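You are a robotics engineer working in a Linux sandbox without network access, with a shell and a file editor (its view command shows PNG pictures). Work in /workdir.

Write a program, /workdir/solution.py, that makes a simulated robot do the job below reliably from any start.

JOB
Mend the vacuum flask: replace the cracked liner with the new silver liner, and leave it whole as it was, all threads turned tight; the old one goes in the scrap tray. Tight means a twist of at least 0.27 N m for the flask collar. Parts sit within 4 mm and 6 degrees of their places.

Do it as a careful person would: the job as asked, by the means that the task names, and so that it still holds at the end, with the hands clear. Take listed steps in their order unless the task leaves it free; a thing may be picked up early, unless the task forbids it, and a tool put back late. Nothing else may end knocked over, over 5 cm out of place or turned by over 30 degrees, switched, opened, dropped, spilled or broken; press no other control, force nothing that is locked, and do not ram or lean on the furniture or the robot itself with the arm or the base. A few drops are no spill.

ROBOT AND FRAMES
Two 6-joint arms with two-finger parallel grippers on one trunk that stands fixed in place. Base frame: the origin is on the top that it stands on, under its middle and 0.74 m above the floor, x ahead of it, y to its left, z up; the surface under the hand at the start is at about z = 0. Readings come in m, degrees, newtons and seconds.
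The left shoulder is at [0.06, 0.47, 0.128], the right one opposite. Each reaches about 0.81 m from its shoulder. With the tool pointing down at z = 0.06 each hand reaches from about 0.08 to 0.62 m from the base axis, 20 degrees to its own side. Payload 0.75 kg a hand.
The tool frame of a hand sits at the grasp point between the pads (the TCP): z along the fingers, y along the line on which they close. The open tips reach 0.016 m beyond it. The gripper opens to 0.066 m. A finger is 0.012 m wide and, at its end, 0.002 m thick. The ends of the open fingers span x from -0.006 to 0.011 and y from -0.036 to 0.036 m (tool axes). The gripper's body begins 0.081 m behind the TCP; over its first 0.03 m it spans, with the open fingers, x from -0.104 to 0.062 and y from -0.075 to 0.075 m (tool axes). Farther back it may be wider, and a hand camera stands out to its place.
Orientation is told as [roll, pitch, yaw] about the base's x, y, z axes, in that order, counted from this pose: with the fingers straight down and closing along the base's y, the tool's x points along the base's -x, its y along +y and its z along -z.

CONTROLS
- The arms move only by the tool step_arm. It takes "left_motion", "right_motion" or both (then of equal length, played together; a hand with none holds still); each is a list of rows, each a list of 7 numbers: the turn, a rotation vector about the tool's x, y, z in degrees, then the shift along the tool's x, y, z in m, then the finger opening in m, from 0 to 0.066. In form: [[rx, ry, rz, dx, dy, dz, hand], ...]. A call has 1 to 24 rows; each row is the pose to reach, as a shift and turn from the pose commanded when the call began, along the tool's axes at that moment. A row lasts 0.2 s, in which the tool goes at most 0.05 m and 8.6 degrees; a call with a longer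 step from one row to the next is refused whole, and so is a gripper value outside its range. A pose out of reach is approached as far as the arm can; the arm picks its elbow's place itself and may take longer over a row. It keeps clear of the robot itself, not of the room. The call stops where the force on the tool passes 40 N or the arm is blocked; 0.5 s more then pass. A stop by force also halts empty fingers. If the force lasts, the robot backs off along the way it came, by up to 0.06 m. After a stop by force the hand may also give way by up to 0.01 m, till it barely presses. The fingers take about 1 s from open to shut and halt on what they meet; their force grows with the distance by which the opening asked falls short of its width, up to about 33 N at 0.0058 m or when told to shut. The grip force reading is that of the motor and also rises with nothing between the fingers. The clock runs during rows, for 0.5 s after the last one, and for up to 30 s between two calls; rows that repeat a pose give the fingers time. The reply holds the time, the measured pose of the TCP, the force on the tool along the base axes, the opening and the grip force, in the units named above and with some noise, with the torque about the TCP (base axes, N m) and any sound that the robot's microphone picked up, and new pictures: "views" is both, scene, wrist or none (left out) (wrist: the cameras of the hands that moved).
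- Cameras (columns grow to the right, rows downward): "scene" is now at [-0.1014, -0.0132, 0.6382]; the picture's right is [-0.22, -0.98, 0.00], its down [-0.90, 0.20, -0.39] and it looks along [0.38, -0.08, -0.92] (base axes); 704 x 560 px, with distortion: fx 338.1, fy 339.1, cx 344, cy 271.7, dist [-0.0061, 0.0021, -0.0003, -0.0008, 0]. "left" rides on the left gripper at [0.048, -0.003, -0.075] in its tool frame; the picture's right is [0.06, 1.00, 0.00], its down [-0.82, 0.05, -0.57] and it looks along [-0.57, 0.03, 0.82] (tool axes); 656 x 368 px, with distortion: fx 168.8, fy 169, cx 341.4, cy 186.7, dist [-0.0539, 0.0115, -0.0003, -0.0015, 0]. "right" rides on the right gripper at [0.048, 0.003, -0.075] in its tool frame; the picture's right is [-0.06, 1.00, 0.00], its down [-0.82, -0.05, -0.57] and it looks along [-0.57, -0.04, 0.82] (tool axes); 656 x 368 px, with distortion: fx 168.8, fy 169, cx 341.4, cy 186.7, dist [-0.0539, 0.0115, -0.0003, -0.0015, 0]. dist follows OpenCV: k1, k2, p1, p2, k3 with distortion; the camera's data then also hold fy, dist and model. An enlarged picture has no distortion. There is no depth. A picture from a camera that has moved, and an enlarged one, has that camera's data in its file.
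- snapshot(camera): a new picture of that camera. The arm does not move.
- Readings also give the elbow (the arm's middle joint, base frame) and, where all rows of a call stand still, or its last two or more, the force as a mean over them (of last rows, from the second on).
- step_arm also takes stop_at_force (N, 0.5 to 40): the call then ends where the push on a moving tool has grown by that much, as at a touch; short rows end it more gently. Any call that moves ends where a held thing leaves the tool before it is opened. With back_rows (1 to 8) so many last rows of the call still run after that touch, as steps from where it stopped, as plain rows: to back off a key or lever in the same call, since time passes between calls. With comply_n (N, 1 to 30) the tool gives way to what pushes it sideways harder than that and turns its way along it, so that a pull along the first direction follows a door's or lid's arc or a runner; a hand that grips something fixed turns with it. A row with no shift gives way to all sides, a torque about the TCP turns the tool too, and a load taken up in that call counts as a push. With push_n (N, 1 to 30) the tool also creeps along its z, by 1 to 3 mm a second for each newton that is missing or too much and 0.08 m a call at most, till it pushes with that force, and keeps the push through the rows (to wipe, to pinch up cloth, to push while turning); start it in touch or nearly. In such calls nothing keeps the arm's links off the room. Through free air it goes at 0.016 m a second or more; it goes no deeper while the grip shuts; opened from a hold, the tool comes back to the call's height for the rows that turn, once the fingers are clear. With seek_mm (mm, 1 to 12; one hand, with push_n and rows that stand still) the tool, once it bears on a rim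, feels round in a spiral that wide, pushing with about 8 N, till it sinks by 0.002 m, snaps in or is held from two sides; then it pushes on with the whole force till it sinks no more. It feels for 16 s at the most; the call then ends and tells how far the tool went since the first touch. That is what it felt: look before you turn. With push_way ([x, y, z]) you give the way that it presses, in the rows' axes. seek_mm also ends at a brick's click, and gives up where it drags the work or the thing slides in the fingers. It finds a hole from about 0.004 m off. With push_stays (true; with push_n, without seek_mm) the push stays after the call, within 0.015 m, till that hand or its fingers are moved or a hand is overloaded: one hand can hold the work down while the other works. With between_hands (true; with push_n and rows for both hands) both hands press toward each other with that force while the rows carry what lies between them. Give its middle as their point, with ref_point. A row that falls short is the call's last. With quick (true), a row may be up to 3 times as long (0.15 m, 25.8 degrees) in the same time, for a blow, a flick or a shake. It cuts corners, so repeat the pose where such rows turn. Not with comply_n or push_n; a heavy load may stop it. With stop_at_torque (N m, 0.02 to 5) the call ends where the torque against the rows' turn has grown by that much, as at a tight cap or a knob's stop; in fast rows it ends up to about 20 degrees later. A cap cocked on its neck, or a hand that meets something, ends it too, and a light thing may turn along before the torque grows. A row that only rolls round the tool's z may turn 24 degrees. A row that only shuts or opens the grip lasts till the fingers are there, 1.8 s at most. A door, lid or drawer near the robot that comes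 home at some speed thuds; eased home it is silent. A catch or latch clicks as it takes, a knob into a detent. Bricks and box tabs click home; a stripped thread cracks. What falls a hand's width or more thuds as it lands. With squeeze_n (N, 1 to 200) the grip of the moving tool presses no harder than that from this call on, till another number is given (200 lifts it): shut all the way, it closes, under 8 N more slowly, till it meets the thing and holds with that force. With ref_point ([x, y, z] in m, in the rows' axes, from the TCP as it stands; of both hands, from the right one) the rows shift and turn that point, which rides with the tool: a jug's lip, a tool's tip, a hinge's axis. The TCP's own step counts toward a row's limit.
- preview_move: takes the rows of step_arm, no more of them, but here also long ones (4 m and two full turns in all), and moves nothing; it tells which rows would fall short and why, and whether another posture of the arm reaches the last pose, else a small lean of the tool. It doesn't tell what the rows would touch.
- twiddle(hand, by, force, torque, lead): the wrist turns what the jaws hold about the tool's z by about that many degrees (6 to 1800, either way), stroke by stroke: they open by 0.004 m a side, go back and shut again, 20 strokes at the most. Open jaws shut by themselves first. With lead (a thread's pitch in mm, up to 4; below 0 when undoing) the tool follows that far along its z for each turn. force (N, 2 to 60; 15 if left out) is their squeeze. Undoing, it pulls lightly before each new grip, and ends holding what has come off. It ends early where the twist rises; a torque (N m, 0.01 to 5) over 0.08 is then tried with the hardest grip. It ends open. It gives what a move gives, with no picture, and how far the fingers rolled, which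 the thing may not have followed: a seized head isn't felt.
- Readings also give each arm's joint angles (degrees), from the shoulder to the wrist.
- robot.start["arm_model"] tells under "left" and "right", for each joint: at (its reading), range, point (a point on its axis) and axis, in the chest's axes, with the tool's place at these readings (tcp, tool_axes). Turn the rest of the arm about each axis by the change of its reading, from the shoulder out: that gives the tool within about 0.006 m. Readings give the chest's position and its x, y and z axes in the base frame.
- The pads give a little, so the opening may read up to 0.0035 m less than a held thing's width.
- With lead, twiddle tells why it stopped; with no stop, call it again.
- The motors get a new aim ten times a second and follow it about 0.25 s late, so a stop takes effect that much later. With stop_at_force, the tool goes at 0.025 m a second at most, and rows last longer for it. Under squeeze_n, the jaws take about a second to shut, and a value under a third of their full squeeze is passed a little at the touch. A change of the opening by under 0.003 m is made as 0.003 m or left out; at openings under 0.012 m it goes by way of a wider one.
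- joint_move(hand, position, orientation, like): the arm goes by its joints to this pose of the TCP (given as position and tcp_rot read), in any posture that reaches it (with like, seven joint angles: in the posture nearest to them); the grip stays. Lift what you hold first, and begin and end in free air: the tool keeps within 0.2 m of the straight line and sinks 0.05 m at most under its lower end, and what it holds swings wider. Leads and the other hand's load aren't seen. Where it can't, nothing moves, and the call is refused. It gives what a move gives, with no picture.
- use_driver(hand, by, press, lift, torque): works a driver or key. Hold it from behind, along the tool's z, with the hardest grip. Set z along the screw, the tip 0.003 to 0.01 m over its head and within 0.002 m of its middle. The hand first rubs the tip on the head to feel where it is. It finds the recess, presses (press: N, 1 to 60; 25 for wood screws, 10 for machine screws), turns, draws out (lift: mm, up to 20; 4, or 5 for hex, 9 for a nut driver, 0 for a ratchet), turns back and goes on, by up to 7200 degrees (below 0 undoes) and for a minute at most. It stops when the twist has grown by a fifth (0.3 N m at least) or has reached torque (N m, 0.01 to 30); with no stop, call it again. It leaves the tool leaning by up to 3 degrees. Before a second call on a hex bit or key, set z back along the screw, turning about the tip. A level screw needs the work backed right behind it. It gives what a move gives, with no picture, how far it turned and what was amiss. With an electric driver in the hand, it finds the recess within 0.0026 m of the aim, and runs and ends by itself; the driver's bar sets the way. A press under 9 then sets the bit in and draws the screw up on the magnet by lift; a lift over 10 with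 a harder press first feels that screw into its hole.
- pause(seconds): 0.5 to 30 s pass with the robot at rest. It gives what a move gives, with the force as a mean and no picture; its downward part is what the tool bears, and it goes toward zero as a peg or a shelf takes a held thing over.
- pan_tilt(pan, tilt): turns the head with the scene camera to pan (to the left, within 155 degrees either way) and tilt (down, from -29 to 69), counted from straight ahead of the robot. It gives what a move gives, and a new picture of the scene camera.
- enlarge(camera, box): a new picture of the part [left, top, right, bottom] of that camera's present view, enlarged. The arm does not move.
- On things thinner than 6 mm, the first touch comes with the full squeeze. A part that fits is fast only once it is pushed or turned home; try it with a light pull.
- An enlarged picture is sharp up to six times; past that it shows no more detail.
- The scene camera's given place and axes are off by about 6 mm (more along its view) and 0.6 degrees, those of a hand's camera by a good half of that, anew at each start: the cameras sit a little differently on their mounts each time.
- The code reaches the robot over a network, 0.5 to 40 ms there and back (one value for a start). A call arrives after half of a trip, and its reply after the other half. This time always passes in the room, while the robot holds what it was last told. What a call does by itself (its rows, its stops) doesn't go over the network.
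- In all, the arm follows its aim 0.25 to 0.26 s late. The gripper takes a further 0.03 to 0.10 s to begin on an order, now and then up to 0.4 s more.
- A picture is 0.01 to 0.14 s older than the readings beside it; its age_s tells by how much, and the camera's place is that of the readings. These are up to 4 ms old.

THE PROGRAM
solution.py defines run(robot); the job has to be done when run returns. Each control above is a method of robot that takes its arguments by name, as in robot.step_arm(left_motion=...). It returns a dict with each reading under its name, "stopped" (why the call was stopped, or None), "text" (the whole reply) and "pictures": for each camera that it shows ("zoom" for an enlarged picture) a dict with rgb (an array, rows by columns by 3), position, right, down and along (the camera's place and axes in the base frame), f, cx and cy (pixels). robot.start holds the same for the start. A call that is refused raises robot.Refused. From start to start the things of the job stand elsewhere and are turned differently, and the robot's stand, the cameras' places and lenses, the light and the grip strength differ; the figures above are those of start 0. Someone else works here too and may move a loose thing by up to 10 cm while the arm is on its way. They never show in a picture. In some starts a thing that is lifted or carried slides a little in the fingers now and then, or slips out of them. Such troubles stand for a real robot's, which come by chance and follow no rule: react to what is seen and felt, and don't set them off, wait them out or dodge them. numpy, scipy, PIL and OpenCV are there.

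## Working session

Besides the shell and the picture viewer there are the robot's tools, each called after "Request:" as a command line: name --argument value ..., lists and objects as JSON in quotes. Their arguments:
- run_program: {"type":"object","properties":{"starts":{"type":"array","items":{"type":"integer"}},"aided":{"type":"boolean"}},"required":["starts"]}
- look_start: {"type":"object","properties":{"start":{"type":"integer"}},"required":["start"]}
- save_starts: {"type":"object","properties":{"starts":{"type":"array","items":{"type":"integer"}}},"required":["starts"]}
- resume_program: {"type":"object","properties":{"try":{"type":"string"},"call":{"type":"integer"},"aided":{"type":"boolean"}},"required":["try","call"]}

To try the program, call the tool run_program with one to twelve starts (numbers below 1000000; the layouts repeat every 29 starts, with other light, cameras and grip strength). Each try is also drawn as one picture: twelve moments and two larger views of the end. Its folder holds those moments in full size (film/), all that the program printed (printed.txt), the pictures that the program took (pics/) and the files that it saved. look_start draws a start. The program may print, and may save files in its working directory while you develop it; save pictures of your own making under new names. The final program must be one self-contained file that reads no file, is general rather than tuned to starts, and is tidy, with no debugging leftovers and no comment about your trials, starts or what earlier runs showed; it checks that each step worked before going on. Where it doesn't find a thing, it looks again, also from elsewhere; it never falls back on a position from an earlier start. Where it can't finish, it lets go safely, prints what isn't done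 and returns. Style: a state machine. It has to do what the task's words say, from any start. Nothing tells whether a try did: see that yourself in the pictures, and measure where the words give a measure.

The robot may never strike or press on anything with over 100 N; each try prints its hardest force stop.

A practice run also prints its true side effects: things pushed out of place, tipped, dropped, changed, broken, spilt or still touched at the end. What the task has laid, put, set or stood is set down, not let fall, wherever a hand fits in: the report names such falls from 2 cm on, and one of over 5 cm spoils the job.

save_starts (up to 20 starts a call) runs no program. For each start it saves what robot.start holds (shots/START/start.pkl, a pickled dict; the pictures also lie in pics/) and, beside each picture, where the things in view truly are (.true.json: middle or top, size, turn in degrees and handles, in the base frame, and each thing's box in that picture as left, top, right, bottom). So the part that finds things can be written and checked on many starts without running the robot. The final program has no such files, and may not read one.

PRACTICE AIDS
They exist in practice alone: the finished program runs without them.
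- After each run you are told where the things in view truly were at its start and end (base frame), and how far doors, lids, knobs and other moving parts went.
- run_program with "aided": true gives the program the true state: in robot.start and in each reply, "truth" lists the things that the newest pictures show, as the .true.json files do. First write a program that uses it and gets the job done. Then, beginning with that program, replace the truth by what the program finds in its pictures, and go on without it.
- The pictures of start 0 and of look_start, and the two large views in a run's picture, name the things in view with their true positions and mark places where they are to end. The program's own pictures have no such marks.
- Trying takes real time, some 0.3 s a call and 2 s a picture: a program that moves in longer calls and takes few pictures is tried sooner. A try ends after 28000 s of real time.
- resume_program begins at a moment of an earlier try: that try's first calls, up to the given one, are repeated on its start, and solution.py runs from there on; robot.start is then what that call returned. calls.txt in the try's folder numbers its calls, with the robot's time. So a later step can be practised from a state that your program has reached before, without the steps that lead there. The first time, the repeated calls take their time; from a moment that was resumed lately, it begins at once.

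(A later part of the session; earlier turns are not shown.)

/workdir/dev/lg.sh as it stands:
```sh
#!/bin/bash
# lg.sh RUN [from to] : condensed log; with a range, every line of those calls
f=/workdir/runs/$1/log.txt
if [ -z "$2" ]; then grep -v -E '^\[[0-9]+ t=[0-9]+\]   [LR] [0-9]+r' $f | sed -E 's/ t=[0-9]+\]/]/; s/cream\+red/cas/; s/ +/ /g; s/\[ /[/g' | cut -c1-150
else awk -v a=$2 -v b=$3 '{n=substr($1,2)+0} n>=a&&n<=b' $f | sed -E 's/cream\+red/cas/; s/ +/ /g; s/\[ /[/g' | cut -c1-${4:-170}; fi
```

```bash
cd /workdir; grep -n "solve(" src/*.py | cut -c1-170; dev/lg.sh 054_start60 360 400 150 | grep -E "==|fit#|>|!!|handle" | head -24;  dev/lg.sh 054_start65 | grep -B12 "does not come down" | cut -c1-130 | grep -v "slide n"; n=$(grep -m1 "does not come down" runs/054_start65/log.txt | sed -E 's/^\[([0-9]+).*/\1/'); dev/lg.sh 054_start65 $((n-9)) $((n+14)) 130 | grep -E " [LR] "
```

```text
src/20_vision.py:373:            change = np.linalg.solve(slopes.T @ (slopes * weights[:, None]) + prior,
src/40_linkage.py:39:    def solve(self, position, axes, near=EASY, slack=0.0):
src/60_arm.py:112:        fine = self.drive.solve(*self.read_pose, coarse, slack=20)
src/60_arm.py:170:        first = self.link.solve(positions, axes)
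src/60_arm.py:171:        return np.stack([first] + [self.link.solve(positions + shift, axes, first) for shift in shifts], -2)
src/60_arm.py:202:            return self.link.solve(position + shift, axes, posture, slack=3)
src/60_arm.py:292:            postures.append(self.link.solve(start + (position - start) * share, turn(rotation * share) @ frame,
src/60_arm.py:311:        goal = self.link.solve(position + shift, axes, np.nan_to_num(self.link.solve(position, axes, slack=4)), slack=4)
src/60_arm.py:360:        goal = self.drive.solve(position + self.axes[:, 2] * distance, axes, self.aim, slack=4)
[360 t=590] !! TROUBLE the right arm was stopped in row 13 (right hand): the held thing left the tool; the commanded pose is now the measured one
[360 t=590] == RECOVER inside=['cracked liner', 'seal']
[369 t=608] == SURVEY inside=['cracked liner', 'seal', 'collar']
[372 t=612] fit#69 cas+orange+cream top=[82. -150.3 178.8] d=[14.8 -6.9 -9.6] ax=[-1.2 1. ] sup=0.17 sc=0.19
[373 t=612] fit#70 cas+orange+cream top=[110. -175.5 183.2] d=[-8. 14.5 -6.8] ax=[-0.3 -0.5] sup=0.19 sc=0.14
[374 t=612] fit#71 cas+orange+cream top=[271.8 -342.5 192.9] d=[5.8 -12.5 2.9] ax=[0.1 -0.3] sup=0.13 sc=0.13
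[375 t=612] fit#72 cas+orange+cream top=[612. 286.4 192.5] d=[-6. 0.4 2.5] ax=[0. 0.2] sup=0.15 sc=0.15
[375 t=612] > find_flask False [67.2 -143.3 -1.5] 49.0
[376 t=612] fit#73 None top=[337.5 -200.3 172.5] d=[-4. 0.9 -4.5] ax=[-0.2 -0.1] sup=0.86 sc=0.76
[376 t=612] > find_part new liner True [341.5 -201.2 1. ]
[377 t=612] fit#74 cork top=[419.3 -321.8 28.8] d=[-1.6 -2.5 -6.4] ax=[0.1 -0.5] sup=0.94 sc=0.92
[377 t=612] > find_part cork True [420.8 -319.4 -0.7]
[378 t=612] fit#75 red top=[317. -363. 39.6] d=[-2.7 -3.3 -6.6] ax=[-0. 0.1] sup=0.96 sc=0.94
[378 t=612] > find_part cup True [319.7 -359.8 -0.8]
[380 t=623] fit#76 cas+orange+cream top=[86.4 -157.5 172.4] d=[19.1 -14.2 -16. ] ax=[-0.4 1.1] sup=0.19 sc=0.16
[381 t=623] fit#77 cas+orange+cream top=[134.1 -191.1 185.5] d=[0.1 -1.1 -4.5] ax=[0.6 0.1] sup=0.13 sc=0.13
[382 t=623] fit#78 cas+orange+cream top=[612.6 278.8 198.6] d=[-5.4 4.8 8.6] ax=[0.7 -0. ] sup=0.15 sc=0.14
[383 t=623] fit#79 cas+orange+cream top=[309.5 39. 192.9] d=[-0.5 1. 2.9] ax=[-0.2 0.5] sup=0.11 sc=0.16
[383 t=623] > find_flask False [67.2 -143.3 -1.5] 49.0
[385 t=633] fit#80 cas+orange+cream top=[83.2 -147.4 178.5] d=[16. -4.1 -10. ] ax=[-1.5 0.6] sup=0.19 sc=0.19
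[386 t=633] fit#81 cas+orange+cream top=[266.8 -337.6 192.3] d=[-3.2 0.4 2.3] ax=[0.2 -0.3] sup=0.15 sc=0.16
[387 t=633] fit#82 cas+orange+cream top=[127.8 -187.1 184.6] d=[1.8 -5.1 -5.4] ax=[-0.7 -1.5] sup=0.13 sc=0.12
[388 t=633] fit#83 cas+orange+cream top=[591.2 69.9 197.6] d=[1.2 3.9 7.6] ax=[0.6 0.7] sup=0.18 sc=0.17
[388 t=633] > find_flask False [67.2 -143.3 -1.5] 49.0
[398] fit#72 tarnish top=[190. -134. 189.4] d=[-1.6 1.6 2.5] ax=[-0.1 -0.2] sup=0.86 sc=0.71
[404] fit#73 tarnish top=[189.9 -134. 189.4] d=[-1.7 1.6 2.5] ax=[-0. -0.2] sup=0.88 sc=0.74
[412] > feel short -0.5 off [-1. -0.4 -0.5]
[430] > feel short 3.3 off [-1. 1.9 -3.3]
[431] fit#74 tarnish top=[188.7 -132.6 318.7] d=[-0.3 -0.5 0.1] ax=[0.5 -0.9] sup=0.93 sc=0.77
[431] > check_hold cracked liner touch@[1.4 0.6 6.7] tilt [-40.6 -0.6]
[436] fit#75 tarnish top=[198. 250.1 240.3] d=[0.2 -0.3 -0.3] ax=[0. 0.5] sup=0.87 sc=0.82
[436] > check_hold cracked liner touch@[1.4 0.5 7.2] tilt [-40.7 -0.6]
[455] > feel short 11.1 off [-2.2 -5.1 11.1]
[455] > lower short 9.1 target [196.2 249.4 4. ]
[455] !! TROUBLE the cracked liner does not come down on its place
[446 t=742] L 7r p=[192. 248.1 196.6] q=[54.2 -48.3 145.8 11. 36.4 -12.7] F=[3.2, -2.2, 2.1] Mz=-0.08 gap=34.6/32 
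[447 t=744] L 7r p=[192.1 247.3 192.6] q=[54.5 -47.8 146.1 10.7 35.9 -12.8] F=[-0.2, 0.4, 1.9] Mz=-0.03 gap=34.6/32 
[448 t=746] L 7r p=[191.4 247.7 191. ] q=[54.5 -47.8 146.4 10.7 35.8 -12.7] F=[3.7, -2.3, 1.3] Mz=-0.02 gap=34.6/32 
[449 t=748] L 7r p=[191.6 247.9 188.5] q=[54.5 -48. 147.2 11.1 34.8 -13.1] F=[4.3, -3.9, 2.2] Mz=-0.04 gap=34.6/32 
[450 t=750] L 7r p=[191.9 247.8 184.5] q=[54.7 -47.4 147.5 10.5 34.4 -12.5] F=[0.6, 1.0, 1.2] Mz=-0.01 gap=34.6/32 
[451 t=752] L 7r p=[191.5 247.5 183.7] q=[54.7 -47.5 147.7 10.9 34.1 -13.1] F=[3.9, -3.9, 1.9] Mz=-0.03 gap=34.6/32 
[452 t=754] L 7r p=[192. 247.5 181.5] q=[54.6 -47.5 148.4 11.4 33.1 -13.3] F=[4.5, -3.6, 1.1] Mz=-0.03 gap=34.9/32 
[453 t=756] L 7r p=[191.8 247.9 180.7] q=[54.5 -47.6 148.5 11.6 33.1 -13.6] F=[3.1, -2.0, 2.0] Mz=-0.03 gap=34.6/32 
[454 t=758] L 7r p=[191. 245.8 179.7] q=[55. -47.3 148.8 11.4 32.2 -12.6] F=[-0.8, 1.2, 8.6] Mz=-0.02 gap=34.6/32 
[455 t=760] L 6r p=[191.3 244.8 179.9] q=[55. -47.3 149. 12. 31.5 -12.7] F=[-2.1, 1.0, 11.6] Mz=-0.02 gap=34.6/33 
[456 t=761] L 5r p=[188.9 242.9 180.6] q=[54.5 -47.3 149.1 14.9 31.6 -16.7] F=[-2.8, 1.3, -3.3] Mz=0.04 gap=34.6/32 
[457 t=763] L 5r p=[184.6 240.9 190.4] q=[54.2 -47.6 147.2 17. 34.6 -19.7] F=[0.3, -2.5, -6.6] Mz=0.07 gap=34.6/33 
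[458 t=764] L 5r p=[186.5 241.6 191.3] q=[54.1 -47.8 147.2 16.2 34.2 -18.6] F=[2.6, -3.6, 1.5] Mz=-0.04 gap=34.6/32 
[459 t=766] L 5r p=[187.6 241.5 191.3] q=[54.2 -47.8 147.3 15.8 33.7 -18.3] F=[2.7, -4.4, -0.1] Mz=-0.03 gap=34.6/31 
[460 t=768] L 5r p=[187.3 242. 190.9] q=[54.4 -47.9 147.4 15.4 33.8 -18.2] F=[0.1, -1.1, -7.6] Mz=0.03 gap=34.6/32 
[461 t=769] L 6r p=[187.9 242.3 192.9] q=[54.6 -48.1 147.1 14.4 33.9 -17.1] F=[2.4, -1.7, -3.1] Mz=-0.07 gap=34.6/32 
[462 t=771] L 6r p=[188.1 241.3 190.6] q=[55.2 -47.7 147.4 13.5 33.2 -15.6] F=[-1.9, -1.1, 2.6] Mz=-0.06 gap=34.6/32 
[463 t=777] L 20r p=[47.1 124.5 186. ] q=[90.2 -26.7 135.8 8. 25.1 -9.6] F=[0.5, -0.5, 2.2] Mz=-0.04 gap=34.6/32 
[464 t=778] L 5r p=[51.8 123.3 185.5] q=[89.1 -26.4 135.8 9.1 24.8 -10.8] F=[-1.3, 5.8, -2.8] Mz=-0.03 gap=34.6/32 
[465 t=780] L 4r p=[54.1 122.9 186. ] q=[88.4 -26.3 135.6 10.5 25.1 -12.3] F=[-1.7, 6.0, -4.9] Mz=0.0 gap=34.6/32 
[466 t=781] L 4r p=[56.9 121.9 186.5] q=[87.9 -26.2 135.3 10.9 25.3 -12.9] F=[-1.2, 5.5, -4.8] Mz=0.03 gap=34.6/32 
[468 t=783] L 5r p=[59.1 122.1 182.3] q=[87.7 -26. 136.2 10.6 23.8 -12.3] F=[1.5, -0.2, 3.1] Mz=-0.02 gap=34.6/32 
[469 t=785] L 5r p=[59.3 121.7 181.2] q=[87.7 -25.9 136.7 10.9 22.8 -12.8] F=[0.6, 1.0, 7.7] Mz=0.0 gap=34.6/32 
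```

```bash
cd /workdir; ls; wc -l src/*
```

```text
__pycache__
dev
old
pics
runs
shots
solution.py
src
start0
    19 src/00_head.py
   101 src/10_geometry.py
   380 src/20_vision.py
    32 src/25_fingers.py
    56 src/30_parts.py
    93 src/40_linkage.py
   101 src/45_room.py
   222 src/50_survey.py
   399 src/60_arm.py
   194 src/65_hand.py
   110 src/70_plan.py
   672 src/80_job.py
  2379 total
```

```bash
cd /workdir; cat src/80_job.py
```

```text
# --------------------------------------------------------------------------------------
# The job
# --------------------------------------------------------------------------------------

class State(Enum):
    START = "take the arms over"
    SURVEY = "find everything on the bench"
    CALIBRATE = "learn the arms' errors"
    PLAN = "choose where to work"
    INSPECT = "see what is topmost in the flask"
    MAKE_HANDY = "stand a loose part where it is handy"
    BRING_FLASK = "bring the flask to the work place"
    STEADY = "take the flask's handle"
    TAKE_OFF = "take the topmost part off"
    SCRAP = "put the cracked liner in the scrap tray"
    PUT_ON = "put the next part in"
    FASTEN = "make the topmost part fast"
    CHECK = "check the result"
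    RECOVER = "free the hands"
    GIVE_UP = "stop safely"
    DONE = "done"


class Job:
    """The state machine.  Each state's method does one checked step and gives the next state."""
    MOST_TROUBLES = 24
    HANDLE_GAPS = (0.007, 0.017)
    SPIN_END = 160.0
    # Wrist torque readings; the joint's own friction makes up about 0.1 N m of them.
    SEATED_TORQUE, TIGHT_ENOUGH, TIGHT_AIM = 0.27, 0.46, 0.6

    def __init__(self, robot):
        self.rig, self.room = Rig(robot), Room()
        self.hands = left, right = [Hand(self.rig, side, self.room) for side in ("left", "right")]
        left.other, right.other = right, left
        self.worker = self.steadier = self.station = self.scene = self.collar_level = None
        self.calibrated, self.spare_moves = [], 8
        self.steadying, self.fastened = False, True
        # Things that have to be found anew, those that may have been moved, and doubt of what is in the flask.
        self.doubted, self.suspect, self.unsure = {FLASK}, set(), False
        self.troubles, self.stuck = Counter(), False

    def run(self, state):
        while state is not State.DONE:
            try:
                state = getattr(self, state.name.lower())()
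            except Trouble as trouble:
                print(f"Could not {state.value}: {trouble}.")
                case = state, len(self.room.inside), OLD_LINER in self.room.inside
                self.troubles[case] += 1
                self.stuck = self.troubles[case] > 1
                state = State.RECOVER if sum(self.troubles.values()) < self.MOST_TROUBLES else State.GIVE_UP

    def next_step(self):
        """The state that follows from what is known to be where."""
        room = self.room
        if len(self.calibrated) < 2:
            return State.CALIBRATE
        if self.station is None:
            return State.PLAN
        if self.unsure:
            return State.INSPECT
        if room.inside == [OLD_LINER] or (OLD_LINER in room.loose and not room.in_tray(OLD_LINER)):
            return State.SCRAP
        if room.lodged():
            return State.TAKE_OFF if self.steadying else State.STEADY
        if self.unhandy_part():
            return State.MAKE_HANDY
        if CUP in room.inside and not self.steadying:
            if NEW_LINER in room.inside and self.fastened:
                return State.CHECK
            if OLD_LINER in room.inside and self.spare_moves and self.is_off_station():
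                return State.BRING_FLASK
        if not self.steadying:
            return State.STEADY
        if not self.fastened:
            return State.FASTEN
        return State.TAKE_OFF if OLD_LINER in room.inside else State.CHECK if CUP in room.inside else State.PUT_ON

    def note_put_in(self, part):
        self.room.inside.append(part)
        self.fastened = OLD_LINER in self.room.inside or part not in (SEAL, COLLAR, CUP)

    def note_taken_out(self):
        self.room.inside.pop()
        self.fastened = True

    def is_off_station(self):
        return (norm((self.room.flask.foot - self.station.foot)[:2]) > 0.025
                or abs(wrap(self.room.handle - self.station.handle)) > 15)

    def is_unhandy(self, part):
        """Whether a loose part lies on its side, stands in the way or is hard for the worker to get at."""
        room, station, pose = self.room, self.station, self.room.loose[part]
        if pose.tilt > 10 or not self.spare_moves:
            return pose.tilt > 10
        if part is NEW_LINER and not self.steadying:
            if in_the_way(pose.foot, room.flask.foot, station.foot, station.handle) > 0.3:
                return True
        return self.worker.grasp_costs(part, pose, YAWS, 0.0, 0.06, [part, "other arm"]).min() > 1.2

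    def unhandy_part(self):
        return next((part for part in self.room.loose if part is not OLD_LINER and self.is_unhandy(part)), None)

    # ---- states

    def start(self):
        for hand in self.hands:
            hand.take_over()
        return State.SURVEY

    def survey(self):
        room = self.room
        for hand in self.free_hands():
            hand.rest()
        self.search([*room.astray(), *self.doubted])
        if self.worker is None:
            self.steadier, self.worker = self.hands if room.tray.middle[1] > 0 else self.hands[::-1]
        return self.next_step()

    def calibrate(self):
        room = self.room
        hand = self.steadier if self.calibrated else self.worker
        if not hand.find_own_camera():
            hand.withdraw(0.04)
            raise Trouble(f"the {hand.side} fingertips do not show clearly")
        place, sightings = room.flask.foot, []
        for position, axes in plan_views(hand, room.flask, 4):
            hand.approach(position, axes, within=0.01)
            if not sightings:
                hand.learn_cast()
            _, fit = self.fit_in_flask(hand, (CASING, COLLAR, CUP), 0.03, 5.0, 0.012, margin=0.055)
            sightings.append((hand.posture, hand.in_tool(fit.pose)))
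            if hand.calibrate(sightings, place) > 3.0:
                hand.link.offsets = np.zeros(6)
                raise Trouble("the looks at the flask do not agree")
            room.flask = realigned(hand.from_tool(sightings[-1][1]), FLASK.touch, UP)
        self.calibrated.append(hand)
        hand.rest()
        return self.next_step()

    def plan(self):
        self.station = plan_station(self.room, self.worker, self.steadier)
        return State.SURVEY

    def inspect(self):
        part = self.room.inside[-1]
        pose = self.find_in_flask(part, part.depth)
        self.unsure = False
        if pose and part is SEAL:
            self.fastened = self.is_seated(part, pose)
        elif not (pose and self.is_seated(part, pose)):
            self.note_taken_out()
            if pose:
                self.room.loose[part] = pose
        return State.SURVEY

    def make_handy(self):
        room, unhandy = self.room, self.unhandy_part()
        self.spare_moves = max(self.spare_moves - 1, 0)
        self.let_handle_go()
        # If it is hemmed in, a neighbour has to go first.
        for part in [unhandy] + [other for other in room.neighbours(unhandy) if other is not OLD_LINER]:
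            if plan := plan_carry(self.hands, part, room.loose[part], *self.free_spots(self.worker, part), None,
                                  [part, "other arm"]):
                self.fetch(plan.hand, part, plan.yaw, plan.lean)
                room.loose[part] = plan.hand.set_down(plan.spot)
                return State.SURVEY
        self.doubted.add(unhandy)
        raise Trouble(f"neither arm can get at the {unhandy.name}")

    def bring_flask(self):
        """Carry the whole flask by its cup."""
        room, foot = self.room, self.station.foot
        self.spare_moves -= 1
        for angle in wrap(self.station.handle - room.handle) * np.array([1.0, 0.5]):
            if plan := plan_carry(self.hands, FLASK, Pose(room.flask.foot, UP), foot[None], np.zeros(1), angle,
                                  ["flask", "other arm"]):
                break
        else:
            raise Trouble("neither arm can carry it there")
        hand = plan.hand
        hand.close_on(FLASK, hand.reach_for(FLASK, room.flask, plan.yaw, plan.lean, partial(self.locate, FLASK)))
        room.flask = None
        hand.slide(hand.position + UP * 0.025, within=0.003, pace=0.25)
        pose = hand.check_hold()
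        grip = [pose.foot + heading(room.handle) * reach + UP * height for reach, height in HANDLE_BALLS]
        hand.load = np.concatenate([hand.load, np.c_[(grip - hand.position) @ hand.axes, [0.016] * len(grip)]])
        room.flask, room.handle = hand.set_down(foot, [angle], 0.008), wrap(room.handle + angle)
        return State.SURVEY

    def steady(self):
        room, hand = self.room, self.steadier
        costs = handle_costs(hand, room.flask.foot, room.handle, HANDLE_GRIPS, ["flask"])
        if not np.isfinite(costs.min()):
            raise Trouble("the handle is out of reach")
        grip = HANDLE_GRIPS[np.argmin(costs)]
        position, axes = hand_on_handle(room.flask.foot, room.handle, *grip)
        hand.approach(position, axes, -0.06 * axes[:, 2])
        for reach in (0.02, 0.008):
            handle, clearness = find_handle(self.see_flask(hand, reach), room.flask, [(CASING.shape, room.flask)])
            if clearness < 0.15:
                raise Trouble("the handle does not show")
            room.handle, expected = handle, room.handle
            if abs(wrap(handle - expected)) > 25:
                raise Trouble("the handle points another way")
            position, axes = hand_on_handle(room.flask.foot, handle, *grip)
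            hand.slide(position - 0.045 * axes[:, 2], axes, within=0.001)
        hand.slide(position, axes, within=0.001, pace=0.25)
        hand.relax()
        hand.grip(0.0)
        if not self.holds_handle():
            raise Trouble("the fingers did not close on the handle")
        self.steadying = True
        return self.next_step()

    def take_off(self):
        room, hand = self.room, self.worker
        self.settle_flask()
        if part := room.lodged():
            self.fetch(hand, part, *hand.best_grasp(part, room.loose[part], LEANS[:3], 0.05, [part, "flask"]))
        else:
            self.draw_out(hand, SEAL_ACROSS if room.inside[-1] is SEAL else room.inside[-1], LEANS[:1])
        self.park(hand)
        return State.SURVEY

    def scrap(self):
        room, hand = self.room, self.steadier
        self.let_handle_go()
        spots = tray_spots(room, np.linspace(-0.06, 0.06, 5), [-0.015, 0.015])
        unfit = np.minimum([scrap_costs(hand, spot, room.flask.foot, room.handle, ["flask", "other arm", OLD_LINER])
                            for spot in spots], 4) + 3 * np.linalg.norm(spots - room.tray.middle, axis=1)
        if OLD_LINER in room.inside:
            self.draw_out(hand, OLD_LINER, LEANS[:5])
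        else:
            plan = plan_carry(self.hands, OLD_LINER, room.loose[OLD_LINER], spots, unfit, None,
                              [OLD_LINER, "tray", "other arm"] + ["flask"] * (room.lodged() is OLD_LINER))
            if plan is None:
                self.doubted.add(OLD_LINER)
                raise Trouble("neither arm can get at it")
            hand = plan.hand
            self.fetch(hand, OLD_LINER, plan.yaw, plan.lean)
        unfit += [hand.putting_costs(Pose(spot, UP), TRAY_RIM, YAWS, ["tray"]).min() for spot in spots]
        room.loose[OLD_LINER] = hand.set_down(spots[np.argmin(unfit)], depth=TRAY_RIM, without=["tray"])
        return State.SURVEY

    def put_on(self):
        room, hand = self.room, self.worker
        part = room.next_in_line()[0]
        yaw = self.look_into_flask(part)
        self.settle_flask()
        self.see_flask(hand, 0.02)
        # The collar comes down on the top of its thread; the seal is let go once it is round the neck.
        rest = {COLLAR: THREAD_LENGTH, SEAL: SEAL.depth - SEAL_LAP}.get(part, 0.0)
        target, depth = (self.see_liner(hand) if part is SEAL else room.flask).raised(part.seat + rest), part.depth - rest
        self.fetch(hand, part, *hand.best_grasp(part, room.loose[part], LEANS[:1], 0.05, [part]))
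        for _ in range(3):
            hand.bring_over(target, depth, [yaw - bearing(-hand.axes[:, 0])], ["flask"])
            short = hand.lower(target, depth)
            if part is SEAL:
                pose = hand.check_hold()
                if norm(pose.foot - target.foot) < 0.0025 and angle_between(pose.axis, target.axis) < 6:
                    break
                # It has caught on the neck where it stands highest, or else by the fingers: aim farther that way.
                caught = target.axis - pose.axis + 0.05 * unit(hand.position - pose.foot)
                target = Pose(target.foot + 0.0012 * heading(bearing(caught)), target.axis)
            elif short < max(0.006, depth / 8):
                break
            self.lift_clear(hand)
        else:
            raise Trouble(f"the {part.name} does not go in")
        self.note_put_in(part)
        hand.leave()
        return State.SURVEY if self.fastened else State.FASTEN

    def fasten(self):
        self.settle_flask()
        {SEAL: self.seat_seal, COLLAR: self.screw_collar_on, CUP: self.press_cup}[self.room.inside[-1]]()
        self.fastened = True
        return State.SURVEY

    def check(self):
        self.let_handle_go()
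        self.search([FLASK, OLD_LINER])
        if not self.room.in_tray(OLD_LINER):
            raise Trouble("the cracked liner is not in the tray")
        print("The flask is mended, and the cracked liner is in the scrap tray.")
        return State.DONE

    def recover(self):
        room = self.room
        self.steadying = self.steadying and self.holds_handle()
        for hand in self.free_hands():
            hand.shun()
            self.empty(hand)
        self.suspect = set(room.loose)
        if self.stuck:
            self.let_handle_go()
            self.doubted.add(FLASK)
            self.unsure = bool(room.inside)
        # A part that has left the fingers may have fallen into its place.
        for part in [part for part in room.astray() if part in room.next_in_line()][:1]:
            self.note_put_in(part)
            self.unsure = True
        return State.SURVEY

    def give_up(self):
        room, self.steadying = self.room, False
        for action in (self.empty, Hand.rest):
            for hand in self.hands:
                with suppress(Trouble):
                    action(hand)
        undone = [f"the {part.name} is not in the flask" for part in (NEW_LINER, *TOP_PARTS) if part not in room.inside]
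        if not (OLD_LINER in room.loose and room.in_tray(OLD_LINER)):
            undone.append("the cracked liner is not in the scrap tray")
        if not self.fastened:
            undone.append(f"the {room.inside[-1].name} is not fast")
        print(f"Not done: {'; '.join(undone) or 'the result could not be checked'}.")
        return State.DONE

    # ---- finding things on the bench

    def look_round(self, pan, tilt):
        view = self.rig.look(pan, tilt)
        view.hide(solid_corners(MAST))
        return Survey(view, partial(self.rig.zoom, "scene", view), self.room, self.hands)
< truncated lines 329-368 >
...for hand in self.free_hands():
            hand.rest()

    def find_flask(self, scene):
        room = self.room
        shape = stacked(CASING, *(part for part in room.inside if part in TOP_PARTS))
        for guess in scene.guesses(shape, room.flask, attitudes_of(FLASK)[:1], ["flask"]):
            view, fit, pose = scene.closer_look(shape, guess)
            if fit.support > SEEN:
                handle, clearness = find_handle(view, fit.pose, [(shape, fit.pose)])
                if room.flask is None or norm(pose.foot - room.flask.foot) > 0.02:
                    room.flask, room.handle = pose, bearing(pose.foot - view.origin)
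                if clearness > 0.15:
                    room.handle = handle
                return True
        return False

    def find_part(self, scene, part):
        room = self.room
        known = room.loose.get(part)
        kinds = attitudes_of(part)[:None if known is None or part in self.doubted else 1]
        for guess in scene.guesses(part.shape, known, kinds, [part, "tray"]):
            _, fit, pose = scene.closer_look(part.shape, guess, room.blockers(part) if guess is known else ())
            if fit.support > (0.55 if guess is known else 0.7 if guess.tilt < 10 else 0.6):
                if guess is not known or part in self.doubted or norm(pose.foot - known.foot) > 0.02:
                    room.loose[part] = pose
                return True
        return False

    # ---- seeing things with a hand's camera

    def look_into_flask(self, part, extra=0.0):
        """Bring the worker over the flask as if to put a part in; gives its yaw there."""
        room, hand = self.room, self.worker
        pose = Pose(room.flask.at(part.seat), UP)
        yaw, _ = hand.best_grasp(part, pose, LEANS[:1], part.depth + 0.02, ["flask"])
        position, axes = hand_on(part, pose, yaw, 0.0)
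        position[2] = max(room.flask_top(), part.seat + part.shape.top) + 0.035 + extra
        # From straight above the bare casing shows little but its rim.
        aside = np.array([0.0] if COLLAR in room.inside else [0.04, 0.02, 0.0])
        costs = hand.costs(position + np.outer(aside, axes[:, 0]), axes, [], ["flask"]) - 15 * aside
        hand.approach(position, axes, axes[:, 0] * aside[np.argmin(costs)])
        return yaw

    def fit_in_flask(self, hand, parts, reach, lean, rise, margin=0.0):
        """Fit some of the flask's parts together; the pose is told as that of the flask's foot."""
        room, shape = self.room, stacked(*parts)
        others = [part for part in (CASING, *room.inside) if part not in parts]
        view = hand.look(envelope(shape, room.flask, max(reach + 0.006, margin)))
        fit = fit_shape(view, shape, room.flask, reach, lean, rise,
                        blockers=[(stacked(*others), room.flask)] if others and COLLAR not in parts else ())
        if fit.support < (GLIMPSED if self.steadying and parts == (CASING,) else SEEN):
            self.doubted.add(FLASK)
            raise Trouble(f"the {parts[-1].name} is not where it should be")
        return view, fit

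    def see_flask(self, hand, reach):
        inside = self.room.inside
        parts = (CASING, COLLAR, inside[-1]) if CORK in inside else (CASING, COLLAR) if COLLAR in inside else (CASING,)
        view, fit = self.fit_in_flask(hand, parts, reach, 1.0, 0.003)
        self.room.flask = realigned(fit.pose, stacked(*parts).top, UP)
        return view

    def see_liner(self, hand):
        _, fit = self.fit_in_flask(hand, tuple(self.room.inside), 0.006, 1.0, 0.003)
        return realigned(fit.pose, SEAL.seat + 0.02, UP)

    def find_in_flask(self, part, extra=0.0):
        """The pose in which a part shows on or over its seat, from either of two sides, if it does."""
        room, seat = self.room, self.room.flask.raised(part.seat)
        blockers = [(stacked(CASING, *(other for other in room.inside if other is not part)), room.flask)]
        for _ in range(2):
            self.look_into_flask(part, extra)
            view = self.worker.look(envelope(part.shape, seat.raised(0.015), 0.04))
            fit = best_fit(fit_shape(view, part.shape, seat.raised(height), 0.007, lean, 0.008, blockers)
                           for height, lean in ((0.0, 2.0), (0.017, 12.0), (0.034, 8.0)))
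            # The empty casing's own rims go some way to pass for a liner.
            if fit.support > SEEN and (part in TOP_PARTS or fit.score > 0.45):
                return fit.pose
            self.worker.shun()
        return None

    def is_seated(self, part, pose):
        seat = self.room.flask.raised(part.seat)
        leeway = {SEAL: 0.005, COLLAR: THREAD_LENGTH + 0.005}.get(part, max(0.006, part.depth / 8))
        return np.dot(pose.foot - seat.foot, seat.axis) < leeway and angle_between(pose.axis, seat.axis) < 8

    def locate(self, part, hand, reach):
        """Look where a part is, loose or topmost in the flask."""
        room = self.room
        if part in room.loose:
            guess = room.loose[part]
            upright = guess.tilt < 10 and part is not room.lodged()
            fit = fit_shape(hand.look(envelope(part.shape, guess, reach + 0.006)), part.shape, guess, reach,
                            1.5 if upright else 5.0, 0.003 + reach / 3, room.blockers(part))
            if fit.support < SEEN:
                self.doubted.add(part)
                raise Trouble(f"the {part.name} is not where it should be")
            room.loose[part] = realigned(fit.pose, part.touch, UP) if upright else fit.pose
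            return room.loose[part]
        if part is COLLAR:
            _, fit = self.fit_in_flask(hand, (COLLAR,), min(reach, 0.012), 2.0, 0.007)
            return realigned(fit.pose.raised(part.seat), part.touch, UP)
        if part in (FLASK, CUP, CORK) or reach > 0.01:
            self.see_flask(hand, reach)
        return (room.flask if part in (FLASK, CUP, CORK) else self.see_liner(hand)).raised(part.seat)

    # ---- moving things

    def free_hands(self):
        return [hand for hand in self.hands if not (self.steadying and hand is self.steadier)]

    def holds_handle(self):
        return self.HANDLE_GAPS[0] < self.steadier.gap < self.HANDLE_GAPS[1]

    def settle_flask(self):
        """Take the handle anew, so that a flask which was pulled askew stands flat again."""
        if self.steadying:
            self.steadier.grip(0.03)
            self.steadier.grip(0.0)
            if not self.holds_handle():
                raise Trouble("the handle has left the fingers")

    def let_handle_go(self):
        if self.steadying:
            self.steadying = False
            self.steadier.let_go()
            self.steadier.withdraw(0.06)
            self.steadier.rest()

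    def free_spots(self, hand, part):
        """Spots where a hand can stand a part out of the way, and how unfit each is."""
        room, station = self.room, self.station
        spots, unfit = bench_spots(room, part.shape.radius, [part])
        reach = np.linalg.norm((spots - hand.link.shoulder)[:, :2], axis=1)
        unfit += (in_the_way(spots, room.flask.foot, station.foot, station.handle) + np.linalg.norm(spots - station.foot, axis=1)
                  + 10 * np.abs(reach - np.clip(reach, 0.27, 0.42)) + ~self.scene.is_bare(spots, part.shape.radius + 0.01))
        spots, unfit = spots[np.argsort(unfit)[:40]], np.sort(unfit)[:40]
        load, hand.load = hand.load, None
        unfit += np.sort(hand.grasp_costs(part, Pose(spots[:, None], UP), YAWS[::2], 0.0, 0.06, [part]))[:, 3]
        hand.load = load
        if not np.isfinite(unfit.min()):
            raise Trouble(f"there is no room for the {part.name}")
        return spots, unfit

    def park(self, hand):
        """Stand the held part on a free spot."""
        part = PARTS[hand.part.name]
        spots, unfit = self.free_spots(hand, part)
        self.room.loose[part] = hand.set_down(spots[np.argmin(unfit)])

    def fetch(self, hand, part, yaw, lean):
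        """Pick a loose part up from the bench."""
        room = self.room
        pose = hand.reach_for(part, room.loose[part], yaw, lean, partial(self.locate, part))
        if part is SEAL:
            # For so shallow a grip the bench is a surer gauge than the picture.
            hand.feel(hand.position - UP * (SEAL_LAP + 0.01))
            hand.slide(hand.position + UP * SEAL_LAP, within=0.0007, pace=0.25)
        hand.close_on(part, pose)
        del room.loose[part]
        self.lift_clear(hand)
        hand.slide(hand.position + UP * 0.015, within=0.003, pace=0.25)
        hand.check_hold()

    def draw_out(self, hand, part, leans):
        """Take the topmost part off the flask."""
        room = self.room
        pose = room.flask.raised(part.seat)
        yaw, lean = hand.best_grasp(part, Pose(pose.foot, UP), leans, part.depth + 0.025, ["flask"])
        pose = hand.reach_for(part, pose, yaw, lean, partial(self.locate, part))
        if part is COLLAR:
            self.unscrew_collar()
        else:
            hand.close_on(part, pose)
        self.note_taken_out()
        self.lift_clear(hand)
        hand.check_hold()

    def lift_clear(self, hand):
        """Draw the held part straight up out of the flask, if it is in it."""
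        part, start = hand.part, hand.position
        way = self.room.flask.at(part.seat + part.depth + 0.012) - hand.from_tool(hand.hold).foot
        if norm(way[:2]) > 0.03 or way[2] <= 0:
            return
        if part is SEAL_ACROSS:
            self.strip_seal(hand, start + UP * way[2])
        elif hand.feel(start + UP * way[2], step=0.008, give=0.03) > 0.01:
            raise Trouble(f"the {part.name} is stuck")

    def empty(self, hand):
        """Set down what a hand still holds, open it and draw it back."""
        room, part = self.room, hand.part
        hand.relax()
        if hand.holding and part is not FLASK and part not in room.inside:
            with suppress(Trouble):
                self.lift_clear(hand)
                hand.slide(hand.position + UP * 0.01, within=0.004)
                self.park(hand)
        if hand.part:
            pose = hand.from_tool(hand.hold)
            if part is FLASK:
                room.flask = Pose(at_height(pose.foot, 0), UP)
                self.doubted.add(FLASK)
            if hand.holding and part not in room.inside:
                with suppress(Trouble):
                    hand.feel(hand.position - UP * (pose.foot[2] - part.shape.underhang(pose.axis) + 0.005), step=0.008)
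        hand.let_go()
        with suppress(Trouble):
            hand.withdraw(0.045)
        hand.grip(OPEN)

    # ---- the seal, the collar and the cup

    @staticmethod
    def strip_seal(hand, clear):
        """Draw the seal up off the neck, and then hold it firmly."""
        seated = hand.position
        for _ in range(4):
            # The gripper may take the seal's flattening for a loss and stop.
            with suppress(Trouble):
                hand.feel(clear, give=0.03)
                break
        hand.grip(0.0, 15)
        if hand.grip(0.0, 15) > OLD_LINER.width - 0.002:
            hand.feel(seated)
            hand.leave()
            raise Trouble("the fingers have hold of the liner's neck")
        # It sinks a little in the fingers as it flattens.
        hand.hold = hand.hold.raised(-0.005)

    def seat_seal(self):
        room, hand = self.room, self.worker
        for _ in range(3):
            pose, seat = self.find_in_flask(SEAL), room.flask.raised(SEAL.seat)
            if pose is None:
                self.note_taken_out()
                raise Trouble("the seal is not on the liner's neck")
            if self.is_seated(SEAL, pose):
                return
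            height = np.dot(pose.foot - seat.foot, seat.axis)
            slope = bearing(pose.axis - seat.axis)
            yaw = min((slope + 90, slope - 90), key=lambda yaw: abs(wrap(yaw - bearing(hand.position - hand.link.shoulder))))
            hand.press(self.see_liner(hand).at(SEAL.seat + SEAL.shape.top + height + 0.008), tool_axes(yaw), 0.042, 20)
        raise Trouble("the seal does not go down the neck")

    def grip_collar(self, spin):
        """Roll the open fingers round the collar to this wrist reading and grip it; tells how far it is undone."""
        hand = self.worker
        if hand.part:
            hand.let_go()
        hand.twist(spin - hand.posture[5])
        self.settle_flask()
        pose = self.locate(COLLAR, hand, 0.008)
        position, axes = hand_on(COLLAR, pose, bearing(-hand.axes[:, 0]), 0.0)
        hand.slide(position, axes, within=0.0008)
        hand.close_on(COLLAR, pose)
        self.room.flask = Pose(at_height(pose.foot, self.room.flask.foot[2]), UP)
        self.collar_level = self.collar_level or pose.foot[2]
        return pose.foot[2] - self.collar_level

    def firm_spin(self, near):
        """The wrist reading near this one at which the steadier's counter-force bears square on the pads."""
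        hand = self.worker
        return near + wrap(2 * (hand.posture[5] + bearing(hand.axes[:, 0]) - self.room.handle - near)) / 2

    def unscrew_collar(self):
        for spin in [self.firm_spin(self.SPIN_END - 90)] + [self.SPIN_END] * 5:
            needed = 360 * max(THREAD_LENGTH + 0.0015 - self.grip_collar(spin), 0.001) / THREAD_PITCH
            stroke = min(needed, spin + self.SPIN_END)
            self.worker.twist(-stroke, -THREAD_PITCH * stroke / 360)
            if stroke == needed:
                return
        raise Trouble("the collar does not come undone")

    def screw_collar_on(self):
        hand, stroke = self.worker, 2 * self.SPIN_END
        advance = THREAD_PITCH * stroke / 360
        hand.reach_for(COLLAR, self.room.flask.raised(COLLAR.seat + THREAD_LENGTH), bearing(-hand.axes[:, 0]), 0.0,
                       partial(self.locate, COLLAR))
        for _ in range(7):
            self.grip_collar(-self.SPIN_END)
            if hand.twist_against(self.SEATED_TORQUE, stroke, 14, advance + 0.002) < self.SEATED_TORQUE:
                continue
            if self.grip_collar(self.firm_spin(0.0)) > THREAD_LENGTH / 2:
                # It binds high on the thread, so it has started askew.
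                self.grip_collar(self.SPIN_END)
                hand.twist(-stroke, -advance)
            elif hand.twist_against(self.TIGHT_AIM, 32, 2) >= self.TIGHT_ENOUGH:
                hand.leave()
                return
        raise Trouble("the collar does not come tight")

    def press_cup(self):
        self.look_into_flask(CUP)
        self.see_flask(self.worker, 0.015)
        if not self.worker.press(self.room.flask.at(FLASK.shape.top), self.worker.axes, 0.02, 35):
            pose = self.find_in_flask(CUP)
            if not (pose and self.is_seated(CUP, pose)):
                self.unsure = True
                raise Trouble("the cup does not go home")


def run(robot):
    Job(robot).run(State.START)
```

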